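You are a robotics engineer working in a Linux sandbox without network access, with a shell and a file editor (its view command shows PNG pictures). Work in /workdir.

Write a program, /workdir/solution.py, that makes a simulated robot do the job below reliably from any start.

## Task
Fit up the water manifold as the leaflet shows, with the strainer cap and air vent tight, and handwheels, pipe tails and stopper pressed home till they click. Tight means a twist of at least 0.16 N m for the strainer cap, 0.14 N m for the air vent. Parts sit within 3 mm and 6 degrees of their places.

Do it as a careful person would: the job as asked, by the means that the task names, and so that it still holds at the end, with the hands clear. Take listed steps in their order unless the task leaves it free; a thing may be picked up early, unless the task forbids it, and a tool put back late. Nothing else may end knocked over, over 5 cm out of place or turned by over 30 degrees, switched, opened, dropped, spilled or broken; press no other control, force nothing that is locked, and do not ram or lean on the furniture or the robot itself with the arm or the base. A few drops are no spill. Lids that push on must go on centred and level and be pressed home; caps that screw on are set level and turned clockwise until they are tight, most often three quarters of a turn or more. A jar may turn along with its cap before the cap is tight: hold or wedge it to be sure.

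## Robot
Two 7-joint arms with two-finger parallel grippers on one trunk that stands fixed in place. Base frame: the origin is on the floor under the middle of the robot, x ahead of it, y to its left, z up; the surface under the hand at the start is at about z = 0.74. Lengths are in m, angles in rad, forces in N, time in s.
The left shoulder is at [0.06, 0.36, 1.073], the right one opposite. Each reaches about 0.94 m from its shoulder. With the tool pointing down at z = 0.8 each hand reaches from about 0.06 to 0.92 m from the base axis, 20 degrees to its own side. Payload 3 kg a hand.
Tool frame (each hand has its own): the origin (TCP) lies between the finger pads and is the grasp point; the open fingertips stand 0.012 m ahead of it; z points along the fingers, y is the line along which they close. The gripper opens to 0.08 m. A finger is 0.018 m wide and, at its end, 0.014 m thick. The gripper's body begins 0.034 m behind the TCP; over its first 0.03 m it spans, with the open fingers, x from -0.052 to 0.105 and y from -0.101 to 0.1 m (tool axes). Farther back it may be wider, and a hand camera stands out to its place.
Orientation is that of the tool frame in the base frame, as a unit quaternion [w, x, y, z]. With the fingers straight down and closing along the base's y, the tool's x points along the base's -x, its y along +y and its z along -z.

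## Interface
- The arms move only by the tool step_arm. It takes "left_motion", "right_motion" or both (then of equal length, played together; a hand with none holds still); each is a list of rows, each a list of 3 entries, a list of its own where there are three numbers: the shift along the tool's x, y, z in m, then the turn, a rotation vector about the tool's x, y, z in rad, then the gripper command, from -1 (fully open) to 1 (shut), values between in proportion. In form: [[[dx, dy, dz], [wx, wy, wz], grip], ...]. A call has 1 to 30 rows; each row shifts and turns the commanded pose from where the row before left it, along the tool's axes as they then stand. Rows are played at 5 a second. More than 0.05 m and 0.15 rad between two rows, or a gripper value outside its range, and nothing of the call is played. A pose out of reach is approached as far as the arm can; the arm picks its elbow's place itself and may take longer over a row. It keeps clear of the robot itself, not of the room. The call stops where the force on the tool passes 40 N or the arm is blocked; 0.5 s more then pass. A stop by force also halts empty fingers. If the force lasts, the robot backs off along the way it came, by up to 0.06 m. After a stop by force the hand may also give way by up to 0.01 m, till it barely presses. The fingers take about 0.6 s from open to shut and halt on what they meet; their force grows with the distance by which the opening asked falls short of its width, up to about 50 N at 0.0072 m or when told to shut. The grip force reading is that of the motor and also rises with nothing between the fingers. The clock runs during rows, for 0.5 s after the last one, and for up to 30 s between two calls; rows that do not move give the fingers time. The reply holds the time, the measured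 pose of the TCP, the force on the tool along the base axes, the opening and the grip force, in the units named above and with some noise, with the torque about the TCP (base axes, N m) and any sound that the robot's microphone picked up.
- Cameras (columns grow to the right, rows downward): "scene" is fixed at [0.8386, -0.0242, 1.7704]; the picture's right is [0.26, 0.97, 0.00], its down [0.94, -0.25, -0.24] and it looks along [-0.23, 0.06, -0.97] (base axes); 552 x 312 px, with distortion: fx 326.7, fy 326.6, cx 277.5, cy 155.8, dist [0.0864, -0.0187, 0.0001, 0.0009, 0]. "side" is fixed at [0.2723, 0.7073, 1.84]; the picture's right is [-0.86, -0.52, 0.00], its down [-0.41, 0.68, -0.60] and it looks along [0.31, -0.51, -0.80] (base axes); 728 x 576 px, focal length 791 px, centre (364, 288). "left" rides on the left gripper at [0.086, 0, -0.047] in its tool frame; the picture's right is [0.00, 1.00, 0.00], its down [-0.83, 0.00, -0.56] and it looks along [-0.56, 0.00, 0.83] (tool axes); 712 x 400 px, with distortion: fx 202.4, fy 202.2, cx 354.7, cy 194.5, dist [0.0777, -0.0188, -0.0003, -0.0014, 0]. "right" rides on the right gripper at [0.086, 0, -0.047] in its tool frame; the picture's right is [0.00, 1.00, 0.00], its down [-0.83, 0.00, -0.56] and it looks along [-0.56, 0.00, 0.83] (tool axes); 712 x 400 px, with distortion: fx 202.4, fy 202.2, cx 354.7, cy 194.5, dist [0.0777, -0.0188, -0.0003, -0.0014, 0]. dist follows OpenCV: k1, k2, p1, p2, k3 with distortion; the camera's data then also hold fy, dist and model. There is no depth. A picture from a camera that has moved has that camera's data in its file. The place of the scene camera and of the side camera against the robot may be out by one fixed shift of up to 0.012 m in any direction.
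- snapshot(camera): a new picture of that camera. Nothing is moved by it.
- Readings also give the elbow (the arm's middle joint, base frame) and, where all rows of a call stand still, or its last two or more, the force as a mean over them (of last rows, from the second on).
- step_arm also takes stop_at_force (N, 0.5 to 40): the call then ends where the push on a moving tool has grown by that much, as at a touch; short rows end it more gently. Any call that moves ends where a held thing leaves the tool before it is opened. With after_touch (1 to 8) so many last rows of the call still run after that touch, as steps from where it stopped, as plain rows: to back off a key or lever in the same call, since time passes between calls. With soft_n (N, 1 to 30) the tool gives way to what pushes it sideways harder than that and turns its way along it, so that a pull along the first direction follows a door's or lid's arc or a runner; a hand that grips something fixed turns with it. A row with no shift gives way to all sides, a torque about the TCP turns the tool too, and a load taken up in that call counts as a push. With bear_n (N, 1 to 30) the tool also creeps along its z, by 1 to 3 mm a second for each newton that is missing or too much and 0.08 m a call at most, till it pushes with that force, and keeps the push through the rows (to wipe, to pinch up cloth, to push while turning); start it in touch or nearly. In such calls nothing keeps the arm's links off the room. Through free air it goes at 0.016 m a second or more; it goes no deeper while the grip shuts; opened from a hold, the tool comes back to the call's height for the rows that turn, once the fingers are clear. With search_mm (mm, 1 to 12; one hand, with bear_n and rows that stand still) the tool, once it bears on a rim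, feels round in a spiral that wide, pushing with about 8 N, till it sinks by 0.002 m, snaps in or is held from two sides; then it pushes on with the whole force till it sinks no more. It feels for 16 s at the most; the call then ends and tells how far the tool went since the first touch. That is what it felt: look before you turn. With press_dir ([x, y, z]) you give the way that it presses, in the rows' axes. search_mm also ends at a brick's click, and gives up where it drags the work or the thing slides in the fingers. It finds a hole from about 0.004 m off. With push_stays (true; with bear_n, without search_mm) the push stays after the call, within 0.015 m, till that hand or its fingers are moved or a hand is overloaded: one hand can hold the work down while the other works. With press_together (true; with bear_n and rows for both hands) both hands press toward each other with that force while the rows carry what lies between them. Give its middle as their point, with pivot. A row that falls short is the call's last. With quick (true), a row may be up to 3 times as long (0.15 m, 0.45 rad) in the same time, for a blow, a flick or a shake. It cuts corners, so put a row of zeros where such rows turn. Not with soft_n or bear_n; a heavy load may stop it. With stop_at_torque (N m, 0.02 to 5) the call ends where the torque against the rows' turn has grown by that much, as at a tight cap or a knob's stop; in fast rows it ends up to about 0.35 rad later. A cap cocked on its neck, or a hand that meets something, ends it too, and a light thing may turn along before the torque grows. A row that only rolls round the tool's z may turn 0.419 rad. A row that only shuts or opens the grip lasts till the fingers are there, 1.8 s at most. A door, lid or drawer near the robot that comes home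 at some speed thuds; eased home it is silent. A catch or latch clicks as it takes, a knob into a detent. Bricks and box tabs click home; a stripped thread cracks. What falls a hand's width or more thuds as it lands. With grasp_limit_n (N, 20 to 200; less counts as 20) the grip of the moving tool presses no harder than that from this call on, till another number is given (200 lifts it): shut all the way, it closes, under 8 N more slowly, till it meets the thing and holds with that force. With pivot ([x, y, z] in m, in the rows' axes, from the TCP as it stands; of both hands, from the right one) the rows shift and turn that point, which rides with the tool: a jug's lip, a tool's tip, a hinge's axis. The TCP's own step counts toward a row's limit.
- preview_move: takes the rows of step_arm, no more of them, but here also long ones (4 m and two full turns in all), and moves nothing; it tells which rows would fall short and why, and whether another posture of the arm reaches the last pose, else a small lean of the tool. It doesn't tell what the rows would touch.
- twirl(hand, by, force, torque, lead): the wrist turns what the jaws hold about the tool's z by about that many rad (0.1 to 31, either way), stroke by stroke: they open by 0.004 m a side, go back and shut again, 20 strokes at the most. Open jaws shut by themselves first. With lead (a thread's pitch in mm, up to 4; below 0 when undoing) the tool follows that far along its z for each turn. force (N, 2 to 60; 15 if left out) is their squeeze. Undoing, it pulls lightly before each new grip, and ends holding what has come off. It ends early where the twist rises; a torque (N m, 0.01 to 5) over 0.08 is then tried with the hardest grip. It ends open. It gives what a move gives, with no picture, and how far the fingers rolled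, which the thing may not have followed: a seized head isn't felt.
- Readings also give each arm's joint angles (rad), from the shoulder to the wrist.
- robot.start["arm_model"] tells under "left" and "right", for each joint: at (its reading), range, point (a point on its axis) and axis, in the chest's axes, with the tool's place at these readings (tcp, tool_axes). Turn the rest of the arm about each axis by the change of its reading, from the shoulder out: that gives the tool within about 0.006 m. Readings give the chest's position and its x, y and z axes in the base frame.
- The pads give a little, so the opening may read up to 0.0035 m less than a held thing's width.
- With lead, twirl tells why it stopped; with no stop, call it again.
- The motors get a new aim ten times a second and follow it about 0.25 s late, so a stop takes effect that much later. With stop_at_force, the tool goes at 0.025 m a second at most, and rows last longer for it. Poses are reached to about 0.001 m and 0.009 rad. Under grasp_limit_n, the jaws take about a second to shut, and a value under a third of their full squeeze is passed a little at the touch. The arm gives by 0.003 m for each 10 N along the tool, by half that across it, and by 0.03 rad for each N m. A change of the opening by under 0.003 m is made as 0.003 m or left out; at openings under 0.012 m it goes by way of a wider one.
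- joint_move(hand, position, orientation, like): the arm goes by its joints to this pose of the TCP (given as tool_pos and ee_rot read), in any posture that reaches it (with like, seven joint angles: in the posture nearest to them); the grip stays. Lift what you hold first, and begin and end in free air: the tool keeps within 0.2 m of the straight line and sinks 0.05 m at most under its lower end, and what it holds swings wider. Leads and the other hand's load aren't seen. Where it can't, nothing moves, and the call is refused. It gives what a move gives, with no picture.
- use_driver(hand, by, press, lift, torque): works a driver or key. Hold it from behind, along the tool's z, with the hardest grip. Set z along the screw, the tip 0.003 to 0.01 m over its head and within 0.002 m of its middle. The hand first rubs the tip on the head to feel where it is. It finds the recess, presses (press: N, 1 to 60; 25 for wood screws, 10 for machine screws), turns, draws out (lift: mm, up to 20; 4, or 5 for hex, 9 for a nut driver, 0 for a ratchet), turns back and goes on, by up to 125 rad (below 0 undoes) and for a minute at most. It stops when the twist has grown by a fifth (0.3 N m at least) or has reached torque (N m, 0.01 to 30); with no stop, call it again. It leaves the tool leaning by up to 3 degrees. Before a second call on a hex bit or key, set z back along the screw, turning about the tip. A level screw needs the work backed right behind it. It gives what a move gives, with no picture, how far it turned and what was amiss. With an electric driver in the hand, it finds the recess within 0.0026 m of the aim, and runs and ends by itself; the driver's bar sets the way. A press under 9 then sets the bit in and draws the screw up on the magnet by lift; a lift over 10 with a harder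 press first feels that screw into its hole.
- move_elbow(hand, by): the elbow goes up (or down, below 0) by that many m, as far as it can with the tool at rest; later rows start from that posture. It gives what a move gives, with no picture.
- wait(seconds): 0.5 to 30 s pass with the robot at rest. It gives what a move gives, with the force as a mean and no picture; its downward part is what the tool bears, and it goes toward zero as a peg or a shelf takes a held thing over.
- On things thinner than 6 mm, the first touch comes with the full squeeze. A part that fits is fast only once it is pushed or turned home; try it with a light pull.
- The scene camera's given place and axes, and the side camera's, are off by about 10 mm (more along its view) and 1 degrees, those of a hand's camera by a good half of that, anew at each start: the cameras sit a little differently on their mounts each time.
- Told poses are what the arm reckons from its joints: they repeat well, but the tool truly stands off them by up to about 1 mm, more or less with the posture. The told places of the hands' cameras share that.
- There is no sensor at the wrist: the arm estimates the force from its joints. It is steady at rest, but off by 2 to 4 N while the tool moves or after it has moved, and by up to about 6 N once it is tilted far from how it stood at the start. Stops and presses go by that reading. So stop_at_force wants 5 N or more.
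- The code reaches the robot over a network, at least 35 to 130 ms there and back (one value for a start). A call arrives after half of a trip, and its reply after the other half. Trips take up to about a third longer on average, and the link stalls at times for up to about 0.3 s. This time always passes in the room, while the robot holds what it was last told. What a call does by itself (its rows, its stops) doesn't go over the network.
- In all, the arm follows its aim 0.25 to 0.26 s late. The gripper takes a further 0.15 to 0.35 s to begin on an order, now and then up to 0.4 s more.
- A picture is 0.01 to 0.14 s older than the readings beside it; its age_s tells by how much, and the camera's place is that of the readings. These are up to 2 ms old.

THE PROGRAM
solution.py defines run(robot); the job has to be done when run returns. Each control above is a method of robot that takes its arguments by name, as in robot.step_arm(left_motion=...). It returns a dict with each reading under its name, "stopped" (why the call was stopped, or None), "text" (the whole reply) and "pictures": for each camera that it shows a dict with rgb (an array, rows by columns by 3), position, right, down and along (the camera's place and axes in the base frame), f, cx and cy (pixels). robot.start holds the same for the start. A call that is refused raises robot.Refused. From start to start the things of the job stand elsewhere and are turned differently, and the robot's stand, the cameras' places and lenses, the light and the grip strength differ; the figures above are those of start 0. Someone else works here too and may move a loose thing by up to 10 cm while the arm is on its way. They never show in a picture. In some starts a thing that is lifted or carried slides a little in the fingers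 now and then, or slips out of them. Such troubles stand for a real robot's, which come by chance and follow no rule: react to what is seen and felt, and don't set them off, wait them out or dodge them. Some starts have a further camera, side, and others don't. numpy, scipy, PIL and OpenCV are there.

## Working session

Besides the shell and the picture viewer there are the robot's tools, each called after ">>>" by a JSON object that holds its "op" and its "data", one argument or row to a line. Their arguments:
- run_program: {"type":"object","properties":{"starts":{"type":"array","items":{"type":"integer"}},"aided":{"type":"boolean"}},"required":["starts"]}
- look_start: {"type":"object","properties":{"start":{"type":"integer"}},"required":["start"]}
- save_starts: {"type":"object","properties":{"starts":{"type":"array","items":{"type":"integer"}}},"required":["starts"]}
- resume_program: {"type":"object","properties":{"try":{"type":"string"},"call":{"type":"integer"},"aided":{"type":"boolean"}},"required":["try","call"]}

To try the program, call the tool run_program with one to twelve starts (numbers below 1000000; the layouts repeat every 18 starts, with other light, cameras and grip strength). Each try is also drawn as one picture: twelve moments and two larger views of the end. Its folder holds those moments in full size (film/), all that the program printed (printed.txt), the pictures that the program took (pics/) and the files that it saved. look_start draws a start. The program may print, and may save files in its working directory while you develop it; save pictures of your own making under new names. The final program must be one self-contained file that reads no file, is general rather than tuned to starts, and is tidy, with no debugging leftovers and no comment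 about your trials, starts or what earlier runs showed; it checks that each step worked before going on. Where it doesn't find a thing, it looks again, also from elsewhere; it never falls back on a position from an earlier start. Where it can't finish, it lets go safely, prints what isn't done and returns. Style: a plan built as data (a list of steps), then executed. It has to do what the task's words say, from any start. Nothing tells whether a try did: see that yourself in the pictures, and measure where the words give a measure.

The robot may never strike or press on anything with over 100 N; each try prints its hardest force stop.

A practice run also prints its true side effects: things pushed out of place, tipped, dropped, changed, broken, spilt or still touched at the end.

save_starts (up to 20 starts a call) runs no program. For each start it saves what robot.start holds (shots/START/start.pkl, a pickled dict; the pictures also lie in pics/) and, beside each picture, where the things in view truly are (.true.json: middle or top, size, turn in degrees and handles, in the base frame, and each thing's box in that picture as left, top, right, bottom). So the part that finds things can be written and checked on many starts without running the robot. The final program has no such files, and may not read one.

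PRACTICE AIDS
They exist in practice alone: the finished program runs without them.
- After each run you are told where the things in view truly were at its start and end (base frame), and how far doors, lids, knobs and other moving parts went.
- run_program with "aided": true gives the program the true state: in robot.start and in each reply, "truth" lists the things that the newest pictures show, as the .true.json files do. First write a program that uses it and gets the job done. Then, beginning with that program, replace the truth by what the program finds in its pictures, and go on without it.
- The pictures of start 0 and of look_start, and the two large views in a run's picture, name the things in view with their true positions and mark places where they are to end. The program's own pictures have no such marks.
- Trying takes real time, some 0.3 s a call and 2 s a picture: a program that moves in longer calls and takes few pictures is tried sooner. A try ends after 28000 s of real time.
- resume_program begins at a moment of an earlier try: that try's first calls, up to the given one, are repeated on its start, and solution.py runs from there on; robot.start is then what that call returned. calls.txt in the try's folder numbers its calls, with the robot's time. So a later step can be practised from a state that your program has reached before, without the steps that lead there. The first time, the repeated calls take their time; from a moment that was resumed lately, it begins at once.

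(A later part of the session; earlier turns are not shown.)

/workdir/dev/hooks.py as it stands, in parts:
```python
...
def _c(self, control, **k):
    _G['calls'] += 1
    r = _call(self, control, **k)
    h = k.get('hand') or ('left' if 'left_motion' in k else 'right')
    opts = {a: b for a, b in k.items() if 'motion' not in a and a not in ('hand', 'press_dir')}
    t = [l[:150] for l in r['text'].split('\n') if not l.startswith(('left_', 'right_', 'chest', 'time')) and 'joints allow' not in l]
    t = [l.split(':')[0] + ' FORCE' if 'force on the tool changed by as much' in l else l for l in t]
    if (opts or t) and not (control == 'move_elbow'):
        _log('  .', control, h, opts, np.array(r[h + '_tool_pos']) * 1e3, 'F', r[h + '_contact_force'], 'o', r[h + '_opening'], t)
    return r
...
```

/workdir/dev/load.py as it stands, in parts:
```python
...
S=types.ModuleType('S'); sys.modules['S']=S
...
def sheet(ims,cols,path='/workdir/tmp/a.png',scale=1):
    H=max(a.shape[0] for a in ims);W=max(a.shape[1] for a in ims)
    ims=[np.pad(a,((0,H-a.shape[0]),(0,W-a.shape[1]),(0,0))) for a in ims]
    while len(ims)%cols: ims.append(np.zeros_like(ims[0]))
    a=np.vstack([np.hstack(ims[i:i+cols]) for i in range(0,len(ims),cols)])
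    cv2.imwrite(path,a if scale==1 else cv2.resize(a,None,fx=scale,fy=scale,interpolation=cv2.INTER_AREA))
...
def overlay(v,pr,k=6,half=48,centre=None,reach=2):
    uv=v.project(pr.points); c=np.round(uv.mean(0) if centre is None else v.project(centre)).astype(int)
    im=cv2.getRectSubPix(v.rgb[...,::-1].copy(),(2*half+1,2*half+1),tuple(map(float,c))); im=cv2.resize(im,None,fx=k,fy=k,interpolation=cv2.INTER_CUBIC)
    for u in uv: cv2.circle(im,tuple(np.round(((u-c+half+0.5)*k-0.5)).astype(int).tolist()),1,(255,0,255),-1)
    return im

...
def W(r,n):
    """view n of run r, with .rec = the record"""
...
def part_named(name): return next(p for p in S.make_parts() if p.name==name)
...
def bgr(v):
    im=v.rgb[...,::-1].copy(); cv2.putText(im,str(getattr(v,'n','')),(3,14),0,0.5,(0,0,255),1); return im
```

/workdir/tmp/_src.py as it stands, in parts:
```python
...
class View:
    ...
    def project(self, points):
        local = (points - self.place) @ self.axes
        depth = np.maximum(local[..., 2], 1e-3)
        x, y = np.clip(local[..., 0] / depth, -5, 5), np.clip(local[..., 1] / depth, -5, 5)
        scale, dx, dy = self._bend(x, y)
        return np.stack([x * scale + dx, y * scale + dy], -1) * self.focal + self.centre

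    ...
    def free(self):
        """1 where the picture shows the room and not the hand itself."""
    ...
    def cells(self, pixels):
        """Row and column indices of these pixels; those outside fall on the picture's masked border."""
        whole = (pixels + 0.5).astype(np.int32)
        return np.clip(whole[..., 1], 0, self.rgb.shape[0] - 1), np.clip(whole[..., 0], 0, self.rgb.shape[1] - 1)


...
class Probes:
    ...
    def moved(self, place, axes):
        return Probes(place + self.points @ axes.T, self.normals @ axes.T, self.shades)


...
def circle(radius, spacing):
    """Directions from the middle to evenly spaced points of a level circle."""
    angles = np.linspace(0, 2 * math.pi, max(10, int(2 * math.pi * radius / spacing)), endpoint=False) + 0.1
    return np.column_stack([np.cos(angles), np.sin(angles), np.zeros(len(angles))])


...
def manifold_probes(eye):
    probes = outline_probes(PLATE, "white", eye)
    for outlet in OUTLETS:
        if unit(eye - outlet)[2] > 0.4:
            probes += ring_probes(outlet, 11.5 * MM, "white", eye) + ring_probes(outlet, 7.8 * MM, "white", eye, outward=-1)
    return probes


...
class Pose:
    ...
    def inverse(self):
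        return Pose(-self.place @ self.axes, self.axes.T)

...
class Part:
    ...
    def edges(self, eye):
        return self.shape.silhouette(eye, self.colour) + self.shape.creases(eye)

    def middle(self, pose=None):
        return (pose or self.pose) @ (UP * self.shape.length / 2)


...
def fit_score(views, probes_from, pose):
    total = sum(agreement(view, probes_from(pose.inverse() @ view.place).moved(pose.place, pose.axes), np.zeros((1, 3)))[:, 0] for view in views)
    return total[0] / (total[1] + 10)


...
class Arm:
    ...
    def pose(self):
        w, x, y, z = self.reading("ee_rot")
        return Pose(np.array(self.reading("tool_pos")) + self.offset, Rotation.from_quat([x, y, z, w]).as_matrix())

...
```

>>> {"op": "run_program", "data": {
  "starts": [3,6,2,5],
  "aided": true
}}

```text
start 3: the program ran to its end; ended at 1082 s after 490 calls; force stops 1, the hardest at 40 N; side effects: none; picture: runs/012_start3/film.png
truly, at the start (base frame, m): water manifold middle [0.6, -0.013, 0.776], turned 161.0 degrees; strainer middle [0.693, 0.343, 0.776], turned -69.0 degrees; strainer cap middle [0.7, 0.28, 0.763], turned -14.0 degrees; air vent middle [0.753, 0.319, 0.762], turned 8.0 degrees; handwheel middle [0.597, 0.396, 0.761], turned -61.0 degrees; pipe tail middle [0.619, -0.407, 0.798], turned -102.0 degrees; handwheel middle [0.652, 0.359, 0.761], turned -89.0 degrees; pipe tail middle [0.568, -0.263, 0.798], turned -102.0 degrees; handwheel middle [0.867, 0.313, 0.753], turned -62.0 degrees; pipe tail middle [0.646, -0.28, 0.798], turned -102.0 degrees; handwheel middle [0.597, 0.285, 0.761], turned -34.0 degrees; blanking stopper middle [0.632, -0.32, 0.759], turned -17.0 degrees; pipe board middle [0.634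, -0.339, 0.752], turned -102.0 degrees; valve parts board middle [0.663, 0.3, 0.744], turned -89.0 degrees; leaflet middle [0.92, -0.034, 0.873], turned -91.0 degrees
truly, at the end (base frame, m): water manifold middle [0.606, -0.016, 0.776], turned 161.0 degrees; strainer middle [0.708, -0.088, 0.792], turned -69.0 degrees; strainer cap middle [0.708, -0.089, 0.812], turned 21.0 degrees; air vent middle [0.476, -0.008, 0.822], turned 93.0 degrees; handwheel middle [0.658, -0.071, 0.816], turned -62.0 degrees; pipe tail middle [0.619, -0.407, 0.798], turned -102.0 degrees; handwheel middle [0.613, -0.056, 0.816], turned -91.0 degrees; pipe tail middle [0.568, -0.263, 0.798], turned -102.0 degrees; handwheel middle [0.568, -0.04, 0.816], turned 86.0 degrees; pipe tail middle [0.646, -0.28, 0.798], turned -102.0 degrees; handwheel middle [0.523, -0.024, 0.816], turned -36.0 degrees; blanking stopper middle [0.632, -0.32, 0.759], turned -17.0 degrees; orange work t-shirt middle [0.612, -0.619, 0.784], its own corners (two of the hem, then the upper outer ends) [[0.62, -0.712, 0.743], [0.594, -0.608, 0.742], [0.741, -0.699, 0.752], [0.553, -0.687, 0.741]], the middle of its top edge [0.644, -0.508, 0.745], 12% lying open; pipe board middle [0.634, -0.339, 0.752], turned -102.0 degrees; valve parts board middle [0.663, 0.3, 0.744], turned -89.0 degrees
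truly, parts that move: tile snapper lever turns from 0 (shut) to 55 (open) degrees: -0 at the start, -0 to -0 on the way, -0 at the end
Fitting the strainer cap: the strainer cap did not come tight: the force on the tool passed its limit at 40 N (the readings are from after the stop); the comman
Fitting the yellow handwheel: the manifold is not where it was.
Fitting the stopper: the fingers cannot get at the stopper.
Fitting the stopper: the fingers cannot get at the stopper.
Fitting the stopper: the fingers cannot get at the stopper.
Not done: stopper, blue pipe tail, green pipe tail, yellow pipe tail.

start 6: the program ran to its end; ended at 871 s after 347 calls; force stops 0; side effects: none; picture: runs/012_start6/film.png
truly, at the start (base frame, m): water manifold middle [0.623, -0.066, 0.776], turned -90.0 degrees; strainer middle [0.664, 0.319, 0.776], turned -31.0 degrees; strainer cap middle [0.763, 0.245, 0.763], turned -144.0 degrees; air vent middle [0.824, 0.19, 0.762], turned 98.0 degrees; handwheel middle [0.822, 0.439, 0.753], turned -42.0 degrees; pipe tail middle [0.681, -0.479, 0.798], turned -82.0 degrees; handwheel middle [0.753, 0.319, 0.761], turned -125.0 degrees; pipe tail middle [0.582, -0.363, 0.798], turned -82.0 degrees; handwheel middle [0.567, 0.235, 0.753], turned 2.0 degrees; pipe tail middle [0.662, -0.351, 0.798], turned -82.0 degrees; handwheel middle [0.656, 0.274, 0.761], turned -103.0 degrees; blanking stopper middle [0.722, -0.411, 0.759], turned -169.0 degrees; valve parts board middle [0.714, 0.265, 0.744], turned -93.0 degrees; pipe board middle [0.67, -0.41, 0.752], turned -82.0 degrees
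truly, at the end (base frame, m): water manifold middle [0.621, -0.062, 0.776], turned -90.0 degrees; strainer middle [0.654, 0.058, 0.792], turned -33.0 degrees; strainer cap middle [0.655, 0.058, 0.812], turned -139.0 degrees; air vent middle [0.656, -0.187, 0.822], turned 115.0 degrees; handwheel middle [0.48, 0.145, 0.753], turned -8.0 degrees; pipe tail middle [0.681, -0.479, 0.798], turned -82.0 degrees; handwheel middle [0.753, 0.319, 0.761], turned -125.0 degrees; pipe tail middle [0.582, -0.363, 0.798], turned -82.0 degrees; handwheel middle [0.567, 0.235, 0.753], turned 2.0 degrees; pipe tail middle [0.662, -0.351, 0.798], turned -82.0 degrees; handwheel middle [0.656, 0.274, 0.761], turned -103.0 degrees; blanking stopper middle [0.722, -0.411, 0.759], turned -169.0 degrees; orange work t-shirt middle [0.662, -0.669, 0.784], its own corners (two of the hem, then the upper outer ends) [[0.67, -0.762, 0.743], [0.644, -0.658, 0.742], [0.791, -0.749, 0.752], [0.603, -0.737, 0.741]], the middle of its top edge [0.694, -0.558, 0.745], 12% lying open; pipe board middle [0.67, -0.41, 0.752], turned -82.0 degrees
Fitting the blue handwheel: the manifold is not where it was.
Fitting the blue handwheel: the manifold is not where it was.
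Fitting the blue handwheel: the manifold is not where it was.
Not done: blue handwheel, green handwheel, yellow handwheel, black handwheel, stopper, blue pipe tail, green pipe tail, yellow pipe tail.

start 2: the program ran to its end; ended at 854 s after 367 calls; force stops 0; side effects: none; picture: runs/012_start2/film.png
truly, at the start (base frame, m): water manifold middle [0.567, -0.051, 0.776], turned -4.0 degrees; strainer middle [0.651, 0.263, 0.776], turned -18.0 degrees; strainer cap middle [0.709, 0.257, 0.763], turned 160.0 degrees; air vent middle [0.627, 0.134, 0.762], turned 160.0 degrees; handwheel middle [0.481, 0.1, 0.753], turned 86.0 degrees; pipe tail middle [0.664, -0.45, 0.798], turned -81.0 degrees; handwheel middle [0.641, 0.305, 0.761], turned -91.0 degrees; pipe tail middle [0.564, -0.335, 0.798], turned -81.0 degrees; handwheel middle [0.77, 0.295, 0.761], turned 143.0 degrees; pipe tail middle [0.643, -0.322, 0.798], turned -81.0 degrees; handwheel middle [0.695, 0.193, 0.761], turned -118.0 degrees; blanking stopper middle [0.612, -0.41, 0.759], turned 69.0 degrees; valve parts board middle [0.65, 0.245, 0.744], turned -91.0 degrees; leaflet middle [0.914, -0.077, 0.873], turned -88.0 degrees; pipe board middle [0.653, -0.381, 0.752], turned -81.0 degrees
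truly, at the end (base frame, m): water manifold middle [0.567, -0.051, 0.776], turned -4.0 degrees; strainer middle [0.45, -0.009, 0.792], turned -19.0 degrees; strainer cap middle [0.449, -0.008, 0.812], turned 159.0 degrees; air vent middle [0.694, -0.024, 0.822], turned 145.0 degrees; handwheel middle [0.501, -0.012, 0.816], turned 74.0 degrees; pipe tail middle [0.664, -0.45, 0.798], turned -81.0 degrees; handwheel middle [0.549, -0.015, 0.816], turned -93.0 degrees; pipe tail middle [0.564, -0.335, 0.798], turned -81.0 degrees; handwheel middle [0.491, -0.216, 0.753], turned 144.0 degrees; pipe tail middle [0.643, -0.322, 0.798], turned -81.0 degrees; handwheel middle [0.695, 0.193, 0.761], turned -118.0 degrees; blanking stopper middle [0.612, -0.41, 0.759], turned 69.0 degrees; orange work t-shirt middle [0.612, -0.669, 0.784], its own corners (two of the hem, then the upper outer ends) [[0.62, -0.762, 0.743], [0.594, -0.658, 0.742], [0.741, -0.749, 0.752], [0.553, -0.737, 0.741]], the middle of its top edge [0.644, -0.558, 0.745], 12% lying open; pipe board middle [0.653, -0.381, 0.752], turned -81.0 degrees; valve parts board middle [0.65, 0.245, 0.744], turned -91.0 degrees
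Fitting the yellow handwheel: the manifold is not where it was.
Fitting the yellow handwheel: the manifold is not where it was.
Fitting the yellow handwheel: the manifold is not where it was.
Not done: yellow handwheel, black handwheel, stopper, blue pipe tail, green pipe tail, yellow pipe tail.

start 5: the program ran to its end; ended at 1010 s after 439 calls; force stops 0; side effects: none; picture: runs/012_start5/film.png
truly, at the start (base frame, m): water manifold middle [0.597, -0.178, 0.776], turned 166.0 degrees; strainer middle [0.683, 0.14, 0.776], turned -53.0 degrees; strainer cap middle [0.601, 0.087, 0.763], turned -169.0 degrees; air vent middle [0.802, 0.139, 0.756], turned -18.0 degrees; handwheel middle [0.565, 0.27, 0.753], turned 75.0 degrees; pipe tail middle [0.622, -0.546, 0.798], turned -94.0 degrees; handwheel middle [0.591, 0.166, 0.761], turned -93.0 degrees; pipe tail middle [0.552, -0.41, 0.798], turned -94.0 degrees; handwheel middle [0.466, -0.011, 0.753], turned 40.0 degrees; pipe tail middle [0.632, -0.416, 0.798], turned -94.0 degrees; handwheel middle [0.664, 0.084, 0.761], turned -140.0 degrees; blanking stopper middle [0.673, -0.459, 0.759], turned 132.0 degrees; valve parts board middle [0.659, 0.099, 0.744], turned -89.0 degrees; pipe board middle [0.627, -0.476, 0.752], turned -94.0 degrees
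truly, at the end (base frame, m): water manifold middle [0.597, -0.177, 0.776], turned 166.0 degrees; strainer middle [0.705, -0.241, 0.792], turned -15.0 degrees; strainer cap middle [0.705, -0.241, 0.812], turned -168.0 degrees; air vent middle [0.468, -0.18, 0.822], turned 103.0 degrees; handwheel middle [0.654, -0.228, 0.816], turned 152.0 degrees; pipe tail middle [0.622, -0.546, 0.798], turned -94.0 degrees; handwheel middle [0.608, -0.216, 0.816], turned -95.0 degrees; pipe tail middle [0.552, -0.41, 0.798], turned -94.0 degrees; handwheel middle [0.561, -0.204, 0.816], turned 38.0 degrees; pipe tail middle [0.632, -0.416, 0.798], turned -94.0 degrees; handwheel middle [0.515, -0.192, 0.816], turned -142.0 degrees; blanking stopper middle [0.657, 0.023, 0.768], turned -147.0 degrees; pipe board middle [0.627, -0.476, 0.752], turned -94.0 degrees; orange work t-shirt middle [0.612, -0.769, 0.784], its own corners (two of the hem, then the upper outer ends) [[0.62, -0.862, 0.743], [0.594, -0.758, 0.742], [0.741, -0.849, 0.752], [0.553, -0.837, 0.741]], the middle of its top edge [0.644, -0.658, 0.745], 12% lying open
Fitting the stopper: the stopper is no longer between the fingers.
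Fitting the stopper: the manifold is not where it was.
Fitting the stopper: the manifold is not where it was.
Not done: stopper, blue pipe tail, green pipe tail, yellow pipe tail.
```

```bash
cd /workdir; for d in runs/012_*; do stat -c '%y' $d/w000.pkl $d/log.txt | cut -c12-19 | xargs echo $d $(ls $d/w*.pkl | wc -l); done
```

```text
runs/012_start2 111 04:45:24 05:03:20
runs/012_start3 148 04:45:23 05:06:46
runs/012_start5 118 04:45:22 05:05:39
runs/012_start6 105 04:45:23 05:03:04
```

```bash
cd /workdir && cat > dev/lg.sh <<'EOF'
# usage: lg.sh run start [from-pattern] [lines]
f=$(ls -d /workdir/runs/$(printf %03d $1)_start$2)/log.txt
sed -n "/${3:-.}/,\$p" $f | uniq | sed -e 's/step_arm //; s/stop_at_force/saf/; s/ \+/ /g; s/stopped in row/row/; s/ (left hand)//; s/ (right hand)//; s/measure_manifold/mm/; s/ off \[.*//; s/ z\[0. 0. 1.\]//; s/| vs truth/T/' | cut -c1-${W:-170} | head -${4:-60}
EOF
bash dev/lg.sh 12 3 "=== strainer cap" 100
```

```text
[57|114] fit ==================== strainer cap
[60|119] confirm -> w19 True [700.7 281.6 747.78] T [0.7 1.6 0.28] tilt 0
[60|119] take left strainer cap [700.7 281.6 767.8] yaw -100 tilt 0.0 cost 1.8 w 38/54
[63|124] . left {'saf': 9} [699.9 281.4 768.3] F [-0.2, -0.8, 2.0] o 0.0538 []
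[67|130] check_hold -> w20 ok hold [ 0.14 0. 21.11] z[ 0. -0. -1.] T [0.92 0.76 0.01] tilt 0
[67|130] mm -> w20 0.59 [601.22 -12.47 740.8 ] yaw 160.80
[70|134] . left {'saf': 6} [700.7 -84.3 821.2] F [-11.4, 9.2, 4.4] o 0.0376 ['row 4 FORCE']
[70|134] depth -> 3.8 lateral [-1.29 0.9 ] [701.8 -84.4 821.8] yaw -102 tilt 0.1
[71|135] . twirl left {'by': 31, 'force': 20, 'torque': 0.32, 'lead': 1.5} [701.2 -85.5 821.4] F [2.1, -3.1, -10.7] o 0.0376 ['stops so far: 1, the hardest at 40 N', 'sto
Fitting the strainer cap: the strainer cap did not come tight: the force on the tool passed its limit at 40 N (the readings are from after the stop); the commanded pose i
[72|137] . left {} [700.5 -86.1 821.2] F [-6.5, 2.7, 2.0] o 0.0449 ['stops so far: 1, the hardest at 40 N']
[73|138] . left {} [703.5 -86.1 871.4] F [1.8, -1.4, -1.8] o 0.0455 ['stops so far: 1, the hardest at 40 N']
[73|138] survey 
[74|139] . left {} [703.4 -86.4 870.2] F [1.9, -1.3, -1.7] o 0.0799 ['stops so far: 1, the hardest at 40 N']
[75|143] . left {} [548.7 419.7 949.6] F [0.0, -1.4, -1.1] o 0.0799 ['stops so far: 1, the hardest at 40 N']
[77|145] . left {} [699.6 420.1 949.8] F [1.8, -0.7, -0.5] o 0.0799 ['stops so far: 1, the hardest at 40 N']
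[79|147] . left {} [678.4 319.2 949.7] F [1.3, -0.6, -0.3] o 0.0799 ['stops so far: 1, the hardest at 40 N']
[81|153] . left {} [679.8 220.2 949.6] F [0.5, 0.4, 0.9] o 0.0799 ['stops so far: 1, the hardest at 40 N']
[83|156] . left {} [678.5 58.9 949.3] F [2.0, 1.1, 0.1] o 0.0799 ['stops so far: 1, the hardest at 40 N']
[85|158] . left {} [548.5 100. 949.9] F [1.7, 0.0, -0.1] o 0.0799 ['stops so far: 1, the hardest at 40 N']
[87|162] . left {} [548.7 199.9 929.8] F [1.2, 0.2, -1.2] o 0.0799 ['stops so far: 1, the hardest at 40 N']
[89|167] . left {} [ 449.7 499. 1050.3] F [0.9, -0.6, -0.7] o 0.0799 ['stops so far: 1, the hardest at 40 N']
[91|168] . right {} [ 450.1 -499.9 1048.7] F [-0.2, 1.4, -0.1] o 0.0799 ['stops so far: 1, the hardest at 40 N']
[92|171] . right {} [ 549.9 -419.2 949.4] F [1.4, 2.3, 1.9] o 0.0799 ['stops so far: 1, the hardest at 40 N']
[94|172] . right {} [ 699.5 -419.7 950.7] F [0.5, 2.1, 0.3] o 0.0799 ['stops so far: 1, the hardest at 40 N']
[96|175] . right {} [ 679.3 -319.1 949.9] F [1.3, 1.0, 0.2] o 0.0799 ['stops so far: 1, the hardest at 40 N']
[98|181] . right {} [ 679.1 -219.2 950.3] F [0.9, 0.8, 1.2] o 0.0799 ['stops so far: 1, the hardest at 40 N']
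[100|184] . right {} [680.4 -59.1 949.4] F [-0.1, 1.3, 0.7] o 0.0799 ['stops so far: 1, the hardest at 40 N']
[102|186] . right {} [549.7 -99.5 950.3] F [-0.3, 1.5, -1.3] o 0.0799 ['stops so far: 1, the hardest at 40 N']
[104|190] . right {} [ 549.4 -199.5 930.1] F [1.4, 1.5, 2.3] o 0.0799 ['stops so far: 1, the hardest at 40 N']
[106|206] . right {} [ 448.3 -498.9 1049.7] F [2.0, 1.6, -0.7] o 0.0799 ['stops so far: 1, the hardest at 40 N']
[108|208] . left {} [ 449.3 499.2 1049.5] F [1.2, -0.3, -0.2] o 0.0799 ['stops so far: 1, the hardest at 40 N']
[109|212] . left {} [498.9 299.2 948.7] F [1.7, -1.2, 1.3] o 0.0799 ['stops so far: 1, the hardest at 40 N']
[111|214] . left {} [779.6 398.9 959.5] F [1.4, -1.4, -0.8] o 0.0799 ['stops so far: 1, the hardest at 40 N']
[113|218] . left {} [719.1 449.8 950.1] F [2.0, -1.1, -0.9] o 0.0799 ['stops so far: 1, the hardest at 40 N']
[115|225] . left {} [718.8 214. 959.6] F [2.2, -0.8, -0.3] o 0.0795 ['stops so far: 1, the hardest at 40 N']
[116|227] . left {} [718.7 149. 958.5] F [1.6, -1.0, 0.1] o 0.0799 ['stops so far: 1, the hardest at 40 N']
[118|233] . left {} [600.3 -0.6 949.9] F [0.4, -0.3, 2.1] o 0.0799 ['heard: thud', 'stops so far: 1, the hardest at 40 N']
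[120|237] . left {} [ 447.3 500.3 1049.7] F [1.6, 0.3, 1.3] o 0.0799 ['stops so far: 1, the hardest at 40 N']
[122|239] . right {} [ 449.1 -498.6 1050. ] F [2.3, 1.9, -0.2] o 0.0799 ['stops so far: 1, the hardest at 40 N']
[123|243] . right {} [ 498.5 -299.2 949.2] F [1.8, 3.1, 1.2] o 0.0799 ['stops so far: 1, the hardest at 40 N']
[125|246] . right {} [ 780. -400.5 959.9] F [-0.2, 2.0, -0.7] o 0.0799 ['stops so far: 1, the hardest at 40 N']
[127|250] . right {} [ 720.1 -449.8 950.1] F [1.2, 2.2, 0.8] o 0.0799 ['stops so far: 1, the hardest at 40 N']
[129|256] . right {} [ 719.4 -213. 959.5] F [0.8, -0.2, 0.3] o 0.0799 ['stops so far: 1, the hardest at 40 N']
[130|259] . right {} [ 718.5 -148.2 958.5] F [1.0, 0.7, 0.6] o 0.0799 ['stops so far: 1, the hardest at 40 N']
[132|264] . right {} [600.9 1.8 951.9] F [0.5, 1.0, 0.1] o 0.0799 ['stops so far: 1, the hardest at 40 N']
[133|264] survey -> manifold [606.29 -16.04 740. ] strainer cap None; air vent [753.0, 322.0, 762.0]; stopper [632.0, -320.0, 759.0]; blue handwheel [598.0, 397.0, 762.0]
[133|264] fit ==================== strainer cap
[133|264] survey 
[134|280] . right {} [ 448.1 -499.5 1048.4] F [0.2, 1.7, 0.8] o 0.0799 ['stops so far: 1, the hardest at 40 N']
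[136|282] . left {} [ 447.8 499.6 1049.9] F [1.1, -1.0, 0.9] o 0.0799 ['stops so far: 1, the hardest at 40 N']
[137|285] . left {} [549. 420.1 950. ] F [-0.4, -0.6, 0.1] o 0.0799 ['stops so far: 1, the hardest at 40 N']
[139|286] . left {} [699.1 419.3 949.2] F [0.5, -0.7, 0.4] o 0.0799 ['stops so far: 1, the hardest at 40 N']
[141|289] . left {} [678.7 319. 949. ] F [0.3, -0.7, 0.5] o 0.0799 ['stops so far: 1, the hardest at 40 N']
[143|295] . left {} [679. 220.2 950. ] F [1.2, 0.2, 1.0] o 0.0799 ['stops so far: 1, the hardest at 40 N']
[145|298] . left {} [678.3 59.5 950.2] F [1.4, -0.7, 1.8] o 0.0799 ['stops so far: 1, the hardest at 40 N']
[147|300] . left {} [548.8 100.2 950.4] F [1.6, -1.2, 0.2] o 0.0799 ['stops so far: 1, the hardest at 40 N']
[149|304] . left {} [549. 200.4 929.9] F [1.2, -0.7, 1.1] o 0.0799 ['stops so far: 1, the hardest at 40 N']
[151|308] . left {} [ 449.8 499.9 1049.5] F [0.9, -1.0, 0.6] o 0.0799 ['stops so far: 1, the hardest at 40 N']
[153|311] . right {} [ 448.1 -499.5 1048.6] F [1.4, 3.1, 0.8] o 0.0799 ['stops so far: 1, the hardest at 40 N']
[154|313] . right {} [ 549.3 -418.7 950.6] F [-0.5, 0.6, 1.7] o 0.0799 ['stops so far: 1, the hardest at 40 N']
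[156|315] . right {} [ 700. -419.5 950.7] F [0.5, 2.5, 1.6] o 0.0799 ['stops so far: 1, the hardest at 40 N']
[158|317] . right {} [ 679.8 -319.3 951.2] F [1.5, -0.7, -0.7] o 0.0799 ['stops so far: 1, the hardest at 40 N']
[160|323] . right {} [ 678.9 -219.1 950.8] F [-0.6, 0.8, 0.3] o 0.0799 ['stops so far: 1, the hardest at 40 N']
[162|326] . right {} [680.6 -59.1 950.9] F [-0.1, 0.7, -0.6] o 0.0799 ['stops so far: 1, the hardest at 40 N']
[164|328] . right {} [550.1 -99.7 950.5] F [1.8, 1.6, 0.6] o 0.0799 ['stops so far: 1, the hardest at 40 N']
[166|332] . right {} [ 549.2 -199.3 929.7] F [1.1, 1.6, 0.7] o 0.0799 ['stops so far: 1, the hardest at 40 N']
[167|332] survey -> manifold [606.24 -16.15 740. ] strainer cap [809.0, 171.0, 755.0]; air vent [753.0, 322.0, 762.0]; stopper [632.0, -320.0, 759.0]; blue handwheel [598
[168|348] . right {} [ 449.1 -498.8 1050.5] F [0.8, 2.4, 1.2] o 0.0799 ['stops so far: 1, the hardest at 40 N']
[170|350] . left {} [ 450.1 500.1 1049.8] F [2.1, 0.0, 0.9] o 0.0799 ['stops so far: 1, the hardest at 40 N']
[171|355] . left {} [806.9 169.6 819.1] F [2.0, -0.6, 0.7] o 0.0799 ['stops so far: 1, the hardest at 40 N']
[172|355] confirm -> w59 True [809. 171.67 739.93] T [-0. 0.67 0.43] tilt 0
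[172|355] take left strainer cap [809. 171.7 759.9] yaw -0 tilt 0.0 cost 2.9 w 38/54
[173|357] . left {} [808.5 171.2 789.9] F [1.3, -0.4, 2.0] o 0.0799 ['stops so far: 1, the hardest at 40 N']
[174|358] . left {} [808.5 171.2 789.4] F [1.3, -0.1, 1.4] o 0.0538 ['stops so far: 1, the hardest at 40 N']
[175|360] . left {'saf': 9} [807.8 171. 759.8] F [1.0, -0.6, 1.3] o 0.0538 ['stops so far: 1, the hardest at 40 N']
[176|362] . left {} [807.4 171.4 759.5] F [0.3, -0.5, 1.5] o 0.038 ['stops so far: 1, the hardest at 40 N']
[177|363] . left {} [808. 171.5 789.3] F [2.0, -0.3, -1.0] o 0.038 ['stops so far: 1, the hardest at 40 N']
[178|366] . left {} [706.8 -89.5 841.2] F [1.9, -0.1, -0.3] o 0.038 ['stops so far: 1, the hardest at 40 N']
[179|366] check_hold -> w60 ok hold [-0.42 -0. 20.01] z[-0. 0. -1.] T [0.65 1.13 0.02] tilt 0
[179|366] mm -> w60 0.66 [606.69 -14.86 740.82] yaw 160.95
[180|367] . left {} [706.8 -86.9 829.5] F [0.5, -0.8, 0.5] o 0.038 ['stops so far: 1, the hardest at 40 N']
[181|368] . left {} [707.5 -87.9 826.9] F [0.1, 0.0, 0.8] o 0.038 ['stops so far: 1, the hardest at 40 N']
[182|370] . left {'saf': 6} [707.3 -87.9 820. ] F [1.2, -0.4, 2.1] o 0.038 ['stops so far: 1, the hardest at 40 N', 'row 5 FORCE']
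[182|370] depth -> 4.4 lateral [ 0.45 -0.19] [708.7 -87.3 820.3] yaw -2 tilt 0.5
[183|449] . twirl left {'by': 31, 'force': 20, 'torque': 0.32, 'lead': 1.5} [709.9 -87.6 815.9] F [0.9, 0.1, 0.9] o 0.0581 ['stops so far: 1, the hardest at 40 N', 'finge
[184|450] . left {} [709.9 -87.6 815.9] F [1.0, 0.0, 0.8] o 0.0482 ['stops so far: 1, the hardest at 40 N']
[185|451] . left {} [709.6 -87.7 866.4] F [2.0, -0.9, 2.2] o 0.0482 ['stops so far: 1, the hardest at 40 N']
[186|453] . left {} [709.6 -87.5 865.8] F [1.8, -1.2, 1.5] o 0.0799 ['stops so far: 1, the hardest at 40 N']
[187|453] mm -> w61 0.72 [606.49 -16.03 740.26] yaw 160.73
[187|453] check_seated -> w61 T [ 0.22 0.33 -0.5 ] tilt 0
[187|453] fit ==================== air vent
[188|454] . left {} [709.6 -87.5 865.8] F [1.7, -1.1, 1.4] o 0.0799 ['stops so far: 1, the hardest at 40 N']
[189|457] . left {} [759.1 322.7 821.7] F [1.6, -0.4, 0.8] o 0.0799 ['stops so far: 1, the hardest at 40 N']
[191|460] . left {} [753. 321.8 872.7] F [1.4, 0.1, 0.2] o 0.0799 ['stops so far: 1, the hardest at 40 N']
[192|460] confirm -> w63 True [780.49 325.68 761.61] z[-0.99 -0.15 -0. ] T [ 0.82 0.39 -0.48] tilt 90
[192|460] take left air vent [763.7 323.1 762. ] yaw -171 tilt 0.2 cost 0.6 w 28/44
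[193|464] . left {} [762.5 322.8 790.6] F [2.8, 0.1, 1.8] o 0.0799 ['stops so far: 1, the hardest at 40 N']
[194|465] . left {} [762.4 322.8 790.6] F [2.9, 0.0, 1.9] o 0.0439 ['stops so far: 1, the hardest at 40 N']
[195|467] . left {'saf': 9} [762.5 322.8 762.1] F [1.7, -1.3, 2.6] o 0.0439 ['stops so far: 1, the hardest at 40 N']
```

```bash
cd /workdir && sed -i "s/'chest', 'time'))/'chest', 'time', 'stops so far'))/" dev/hooks.py && sed -i "s/| uniq |/| grep -v \"{} .*\\\\['stops so far[^']*'\\\\]\$\" | sed \"s\/'stops so far[^']*',\\\\? \\\\?\/\/\" | uniq |/" dev/lg.sh && cat dev/lg.sh && cd dev && cat > x.py <<'EOF'
from load import *
ims=[]
for n in (19,20,21,26,30,31):
    v=W('12s3',n); ims.append(bgr(v)[40:,96:616]); print(n,[ (t['centre'],t['tilt']) for t in v.rec['truth'] if t['name']=='strainer cap'],v.tool_place)
sheet(ims,3)
EOF
python x.py; grep -n "^7[01] \|^7[012][:.]" ../runs/012_start3/calls.txt | cut -c1-300; sed -n 69,73p ../runs/012_start3/calls.txt | cut -c1-400
```

```text
# usage: lg.sh run start [from-pattern] [lines]
f=$(ls -d /workdir/runs/$(printf %03d $1)_start$2)/log.txt
sed -n "/${3:-.}/,\$p" $f | grep -v "{} .*\['stops so far[^']*'\]$" | sed "s/'stops so far[^']*',\? \?//" | uniq | sed -e 's/step_arm //; s/stop_at_force/saf/; s/ \+/ /g; s/stopped in row/row/; s/ (left hand)//; s/ (right hand)//; s/measure_manifold/mm/; s/ off \[.*//; s/ z\[0. 0. 1.\]//; s/| vs truth/T/' | cut -c1-${W:-170} | head -${4:-60}
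19 [([0.7, 0.28, 0.763], 0)] [0.7   0.28  0.828]
20 [([0.703, -0.086, 0.837], 0)] [ 0.704 -0.085  0.843]
21 [([0.547, 0.441, 0.945], 30)] [0.55 0.42 0.95]
26 [([0.561, 0.117, 0.945], 25)] [0.55 0.1  0.95]
30 [([0.45, 0.52, 1.045], 1)] [ 0.68 -0.32  0.95]
31 [([0.45, 0.52, 1.045], 1)] [ 0.679 -0.22   0.95 ]
70:70 134.0 s step_arm
71:71 135.1 s twirl
69 132.6 s step_arm
70 134.0 s step_arm
71 135.1 s twirl
72 136.7 s step_arm
73 137.8 s step_arm
```

View /workdir/tmp/a.png

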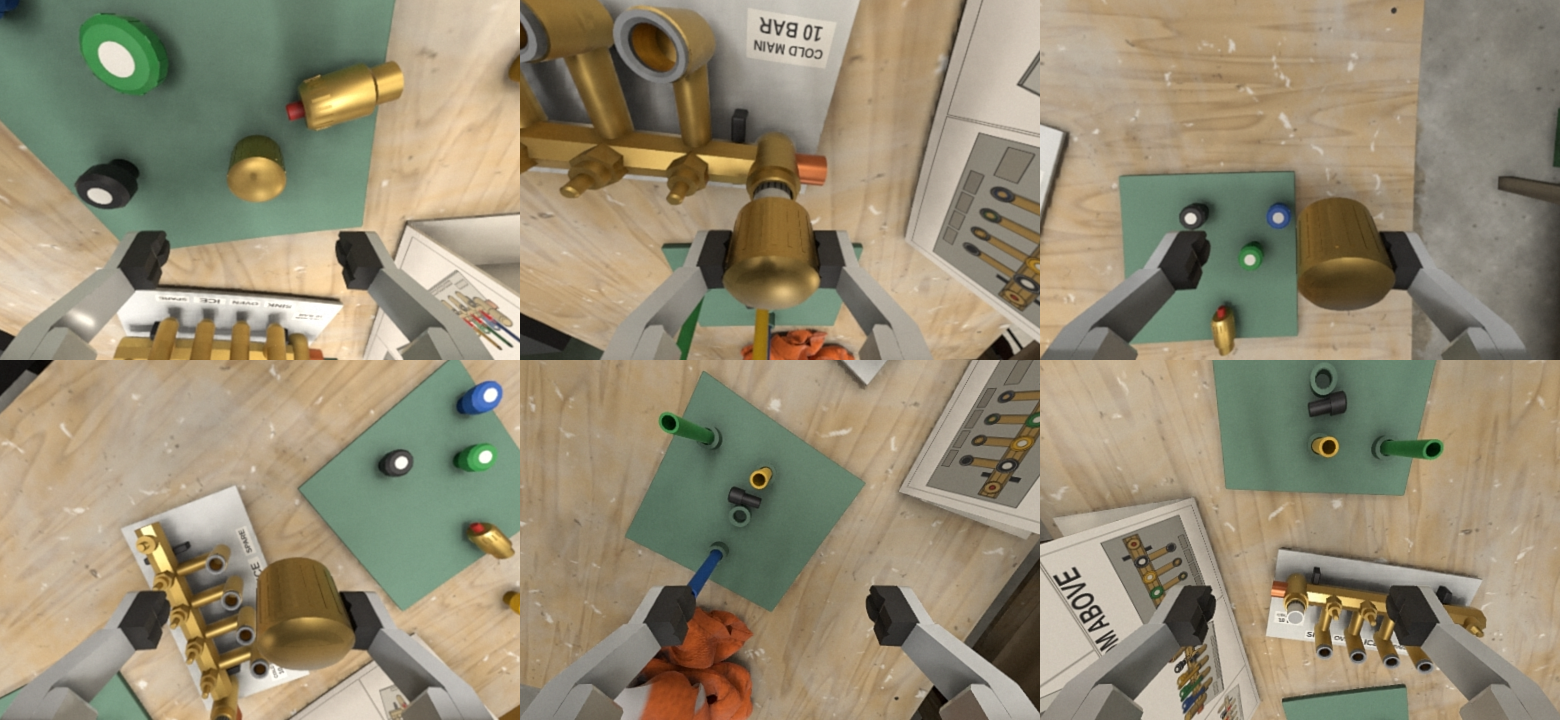

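```bash
cd /workdir && W=150 bash dev/lg.sh 12 6 "=== air vent" 42; echo; W=150 bash dev/lg.sh 12 5 "=== black hand" 45
```

```text
[71|212] fit ==================== air vent
[76|220] confirm -> w21 True [824.66 218.17 761.6 ] z[-0.08 -1. -0.01] T [ 1.41 0.26 -0.77] tilt 90
[76|220] take left air vent [823.3 201.2 762.1] yaw -95 tilt 0.7 cost 1.7 w 28/44
[79|227] . left {'saf': 9} [822.3 201.4 761.9] F [1.6, -0.2, -1.4] o 0.0438 []
[81|230] hand_over left
[81|230] handing -> [530. -11.2 893. ] yaw -90 tilt 44.9 take [ 0. 0. 42.5] yaw 0 tilt 0.0
[83|235] check_hold -> w22 ok hold [17.11 -0. 1.33] z[-1. 0. -0.] T [ 0.55 -0.31 -0.83] tilt 44
[87|246] . right {'saf': 10} [531.1 -30.5 909.6] F [0.8, 2.3, 2.9] o 0.0441 []
[92|257] put_down right for right
[94|260] check_hold -> w23 ok hold [ 0. 0. 42.5] z[ 0. 0. -1.] T [ 0.13 -0.69 0.21] tilt 1
[96|264] . right {'saf': 5} [468.7 72.6 783. ] F [-0.4, 0.9, 0.8] o 0.027 ['row 5 FORCE']
[98|266] put_down -> [468.2 72.3 842.8] yaw 100 tilt 0.1
[101|269] confirm -> w24 True [468.47 72.43 739.89] T [-0.53 -0.57 -0.11] tilt 0
[101|269] take right air vent [468.5 72.4 778.9] yaw 100 tilt 0.0 cost 0.9 w 28/44
[104|274] . right {'saf': 9} [468.4 73. 779. ] F [-2.0, -0.4, 1.9] o 0.0441 []
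[108|279] check_hold -> w25 ok hold [ 0.24 0. 39.28] z[-0. -0. -1.] T [ 0.26 -0.38 -0.25] tilt 0
[108|279] mm -> w25 0.51 [620.63 -62.09 739.71] yaw -89.36
[111|283] . right {'saf': 6} [ 657.6 -185. 842.7] F [-0.3, -0.7, 0.1] o 0.027 ['row 3 FORCE']
[111|283] depth -> -1.1 lateral [ 0.81 -0.37] [ 657.7 -186. 843.1] yaw 101 tilt 0.2
[112|289] . right {'bear_n': 8, 'search_mm': 3} [ 656.6 -186.4 838.2] F [0.7, 1.3, 1.9] o 0.027 ['the right tool went since the first touch: [-0.0011,
[112|289] depth -> 3.4 lateral [-0.17 -1.99] [ 656.7 -187.4 838.6] yaw 101 tilt 0.2
[113|371] . twirl right {'by': 31, 'force': 20, 'torque': 0.28, 'lead': 1.5} [ 657.2 -186.3 833.6] F [-0.5, 2.3, -0.4] o 0.042 ['fingers rolled: 18.71
[117|375] mm -> w26 0.63 [620.64 -61.99 740.16] yaw -89.63
[117|375] check_seated -> w26 T [ 0.45 1.24 -1. ] tilt 0
[117|375] fit ==================== blue handwheel
[122|386] confirm -> w27 True [822.35 439.68 767.22] z[ 0. 0. -1.] T [0.35 0.68 0.72] tilt 180
[122|386] take left blue handwheel [822.3 439.7 768.2] yaw -0 tilt 0.0 cost 0.5 w 21/37
[125|391] . left {'saf': 9} [821.1 439.4 767.9] F [2.8, -0.1, 0.1] o 0.0371 []
[127|394] hand_over left
[127|394] handing -> [530. 1.1 920. ] yaw -0 tilt 89.9 take [ 0. 0. 23.] yaw -39 tilt 0.0
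[129|399] check_hold -> w28 ok hold [-0.04 -0. 1.1 ] z[-0. -0. 1.] T [ 0.68 -0.42 0.08] tilt 90
[133|409] . right {'saf': 10} [529.1 -20.7 919. ] F [0.6, -1.5, 2.5] o 0.0481 []
[138|419] put_down right for right
[140|425] check_hold -> w29 ok hold [ 0. 0. 23.] z[ 0. 0. -1.] T [ 1.82 -1.58 -0.38] tilt 0
[142|428] . right {'saf': 5} [468.5 73.1 762.2] F [-0.1, 1.2, 0.9] o 0.0307 ['row 6 FORCE']
[144|431] put_down -> [468. 71.9 822.5] yaw -20 tilt 0.1
[147|434] confirm -> w30 True [467.29 73.09 740.19] T [0.29 0.09 0.69] tilt 0
[147|434] take right blue handwheel [467.3 73.1 763.2] yaw -20 tilt 0.0 cost 1.2 w 32/48
[150|441] . right {'saf': 9} [467.5 73.8 763.9] F [-0.3, 1.0, 1.3] o 0.0476 []
[154|448] check_hold -> w31 ok hold [ 0.26 0. 23.55] z[-0. -0. -1.] T [-0.08 -0.84 -0.3 ] tilt 0
Fitting the blue handwheel: the manifold is not where it was.
[171|495] put_down right for right

[184|511] fit ==================== black handwheel
[187|516] confirm -> w38 True [665.2 85.41 748.11] T [1.2 1.41 0.61] tilt 0
[187|516] take left black handwheel [665.2 85.4 771.1] yaw -0 tilt 0.0 cost 0.6 w 32/48
[190|523] . left {'saf': 9} [663.6 84.5 770.7] F [0.3, -0.7, 0.7] o 0.0476 []
[194|529] check_hold -> w39 ok hold [-0.59 0. 23.1 ] z[ 0. -0. -1.] T [1.35 1.17 0.33] tilt 0
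[194|529] mm -> w39 0.59 [ 599.16 -175.57 740.14] yaw 165.51
[197|533] . left {'saf': 6} [ 514.9 -191.9 826.1] F [0.6, -1.5, -1.0] o 0.0307 ['row 6 FORCE']
[197|533] depth -> 9.3 lateral [-0.28 -0.47] [ 516.1 -190.8 826.5] yaw -2 tilt 0.4
[198|535] . left {'saf': 25} [ 514.8 -191.8 824.8] F [-0.8, 1.3, 0.3] o 0.0307 ['heard: snap', 'row 9 FORCE']
[202|539] mm -> w40 0.63 [ 599.11 -175.57 739.93] yaw 165.54
[202|539] check_seated -> w40 T [ 1.78 1.53 -0.5 ] tilt 0
[202|539] fit ==================== stopper
[209|554] confirm -> w42 True [ 674.43 -440.16 759.75] z[-0. -1. -0.09] T [ 1.36 -1.58 -1.02] tilt 90
[209|554] take right stopper [ 674.4 -449.5 762.8] yaw -90 tilt 5.0 cost 1.6 w 15/31
[212|562] . right {'saf': 9} [ 673.4 -448.8 762.1] F [2.0, 1.2, 0.4] o 0.0309 []
[214|565] hand_over right
[214|565] handing -> [530. 4.3 888.8] yaw 90 tilt 45.2 take [ 0. 0. 38.] yaw -0 tilt 0.0
[217|574] check_hold -> w43 SLID hold [ 9.72 -0. 1.15] z[-0.98 0. 0.21] T [ 0.97 1.14 -2.57] tilt 40
[217|574] handing -> [530. 4.3 888.8] yaw 90 tilt 57.2 take [ 0. 0. 38.] yaw 90 tilt 0.0
[219|575] check_hold -> w44 ok hold [ 9.72 -0. 1.15] z[-0.98 0. 0.21] T [ 1. 1.09 -2.95] tilt 28
[223|584] . left {'saf': 10} [529. 26. 905.4] F [-2.0, 1.2, 0.2] o 0.0376 []
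[228|596] put_down left for left
[230|599] check_hold -> w45 ok hold [ 0. 0. 38.] z[ 0. 0. -1.] T [ 1.47 -1.54 -2.11] tilt 15
[232|602] . left {'saf': 5} [635.2 71.3 784.4] F [1.0, -0.7, 0.6] o 0.0231 ['row 6 FORCE']
[234|604] put_down -> [636.3 72.4 845. ] yaw -0 tilt 0.3
[241|618] confirm -> w48 False [639.82 92.13 754.45] z[ 0.51 -0.85 0.16] T [ 1.28 1.79 -0.35] tilt 81
[246|624] confirm -> w50 True [639.49 92.66 755.5 ] z[ 0.51 -0.85 0.11] T [ 1.03 2.21 -0.3 ] tilt 81
[246|624] take left stopper [643.8 85.6 763. ] yaw -59 tilt 6.2 cost 2.4 w 15/31
[249|632] . left {'saf': 9} [642.1 84.9 762.6] F [0.1, -1.2, 1.8] o 0.0306 []
[251|635] hand_over left
[251|635] handing -> [530.1 -1.5 890.9] yaw -90 tilt 44.8 take [ 0. 0. 38.] yaw -90 tilt 0.0
[253|639] check_hold -> w51 SLID hold [ 9.1 -0. 3.39] z[-0.97 0. 0.24] T [ 0.99 0.89 -3.09] tilt 43
[253|639] handing -> [530. -1.8 889.5] yaw -90 tilt 58.8 take [ 0. 0. 38.] yaw -90 tilt 0.0
[255|641] check_hold -> w52 ok hold [ 9.1 -0. 3.39] z[-0.97 0. 0.24] T [ 0.6 0.42 -3.09] tilt 29
[259|650] . right {'saf': 10} [529.4 -26.3 906.9] F [-0.6, 1.1, 0.0] o 0.0374 []
[264|660] put_down right for left
[265|664] . right {} [588.6 25.4 811.4] F [1.8, 0.7, -1.2] o 0.0 ['row 14: the held thing left the tool; the commanded pose is now the measured one']
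Fitting the stopper: the stopper is no longer between the fingers.
[267|667] survey 
[301|724] survey -> manifold [ 598.58 -177.62 740. ] stopper [589.0, 25.0, 768.0]; blue pipe tail [623.0, -549.0, 798.0]; green pipe tail [553.0, -411
[301|724] fit ==================== stopper
[306|744] confirm -> w67 True [587.46 25.92 747.78] T [-0.54 1.92 0.28] tilt 0
[306|744] take left stopper [587.5 25.9 785.8] yaw -0 tilt 0.0 cost 1.0 w 22/38
[309|752] . left {'saf': 9} [586.5 25.4 785.3] F [0.7, -0.8, 1.3] o 0.038 []
[313|757] check_hold -> w68 SLID hold [-1.93 -0. 36.92] z[ 0. 0. -1.] T [1.49 0.85 0.71] tilt 1
```

```bash
cd /workdir/dev && cat > x.py <<'EOF'
from load import *
ims=[]
for r,n in (('12s5',43),('12s5',45),('12s5',51),('12s5',68)):
    v=W(r,n); name,pl,ax=v.rec['held']; p=part_named(name); pose=S.Pose(v.tool_place,v.tool_axes)@S.Pose(pl,ax)
    pr=p.edges(pose.inverse()@v.place).moved(pose.place,pose.axes); pr=pr[v.free[v.cells(v.project(pr.points))]>0]
    ims+= [overlay(v,pr,k=3,half=64,centre=p.middle(pose))]
sheet(ims,4,'/workdir/tmp/b.png')
ims=[]
for r,n in (('12s6',31),('12s5',68),('12s6',25),('12s5',39)):
    v=W(r,n); m=S.Pose(*v.rec['manifold']); pr=S.manifold_probes(m.inverse()@v.place).moved(m.place,m.axes); im=bgr(v)
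    for u in v.project(pr.points): cv2.circle(im,tuple(np.round(u).astype(int).tolist()),1,(255,0,255),-1)
    ims.append(im); print(S.fit_score([v],S.manifold_probes,m))
sheet(ims,2)
EOF
python x.py
```

```text
0.2513240342287673
0.2351773038823554
0.5039783975352412
0.577301025390625
```

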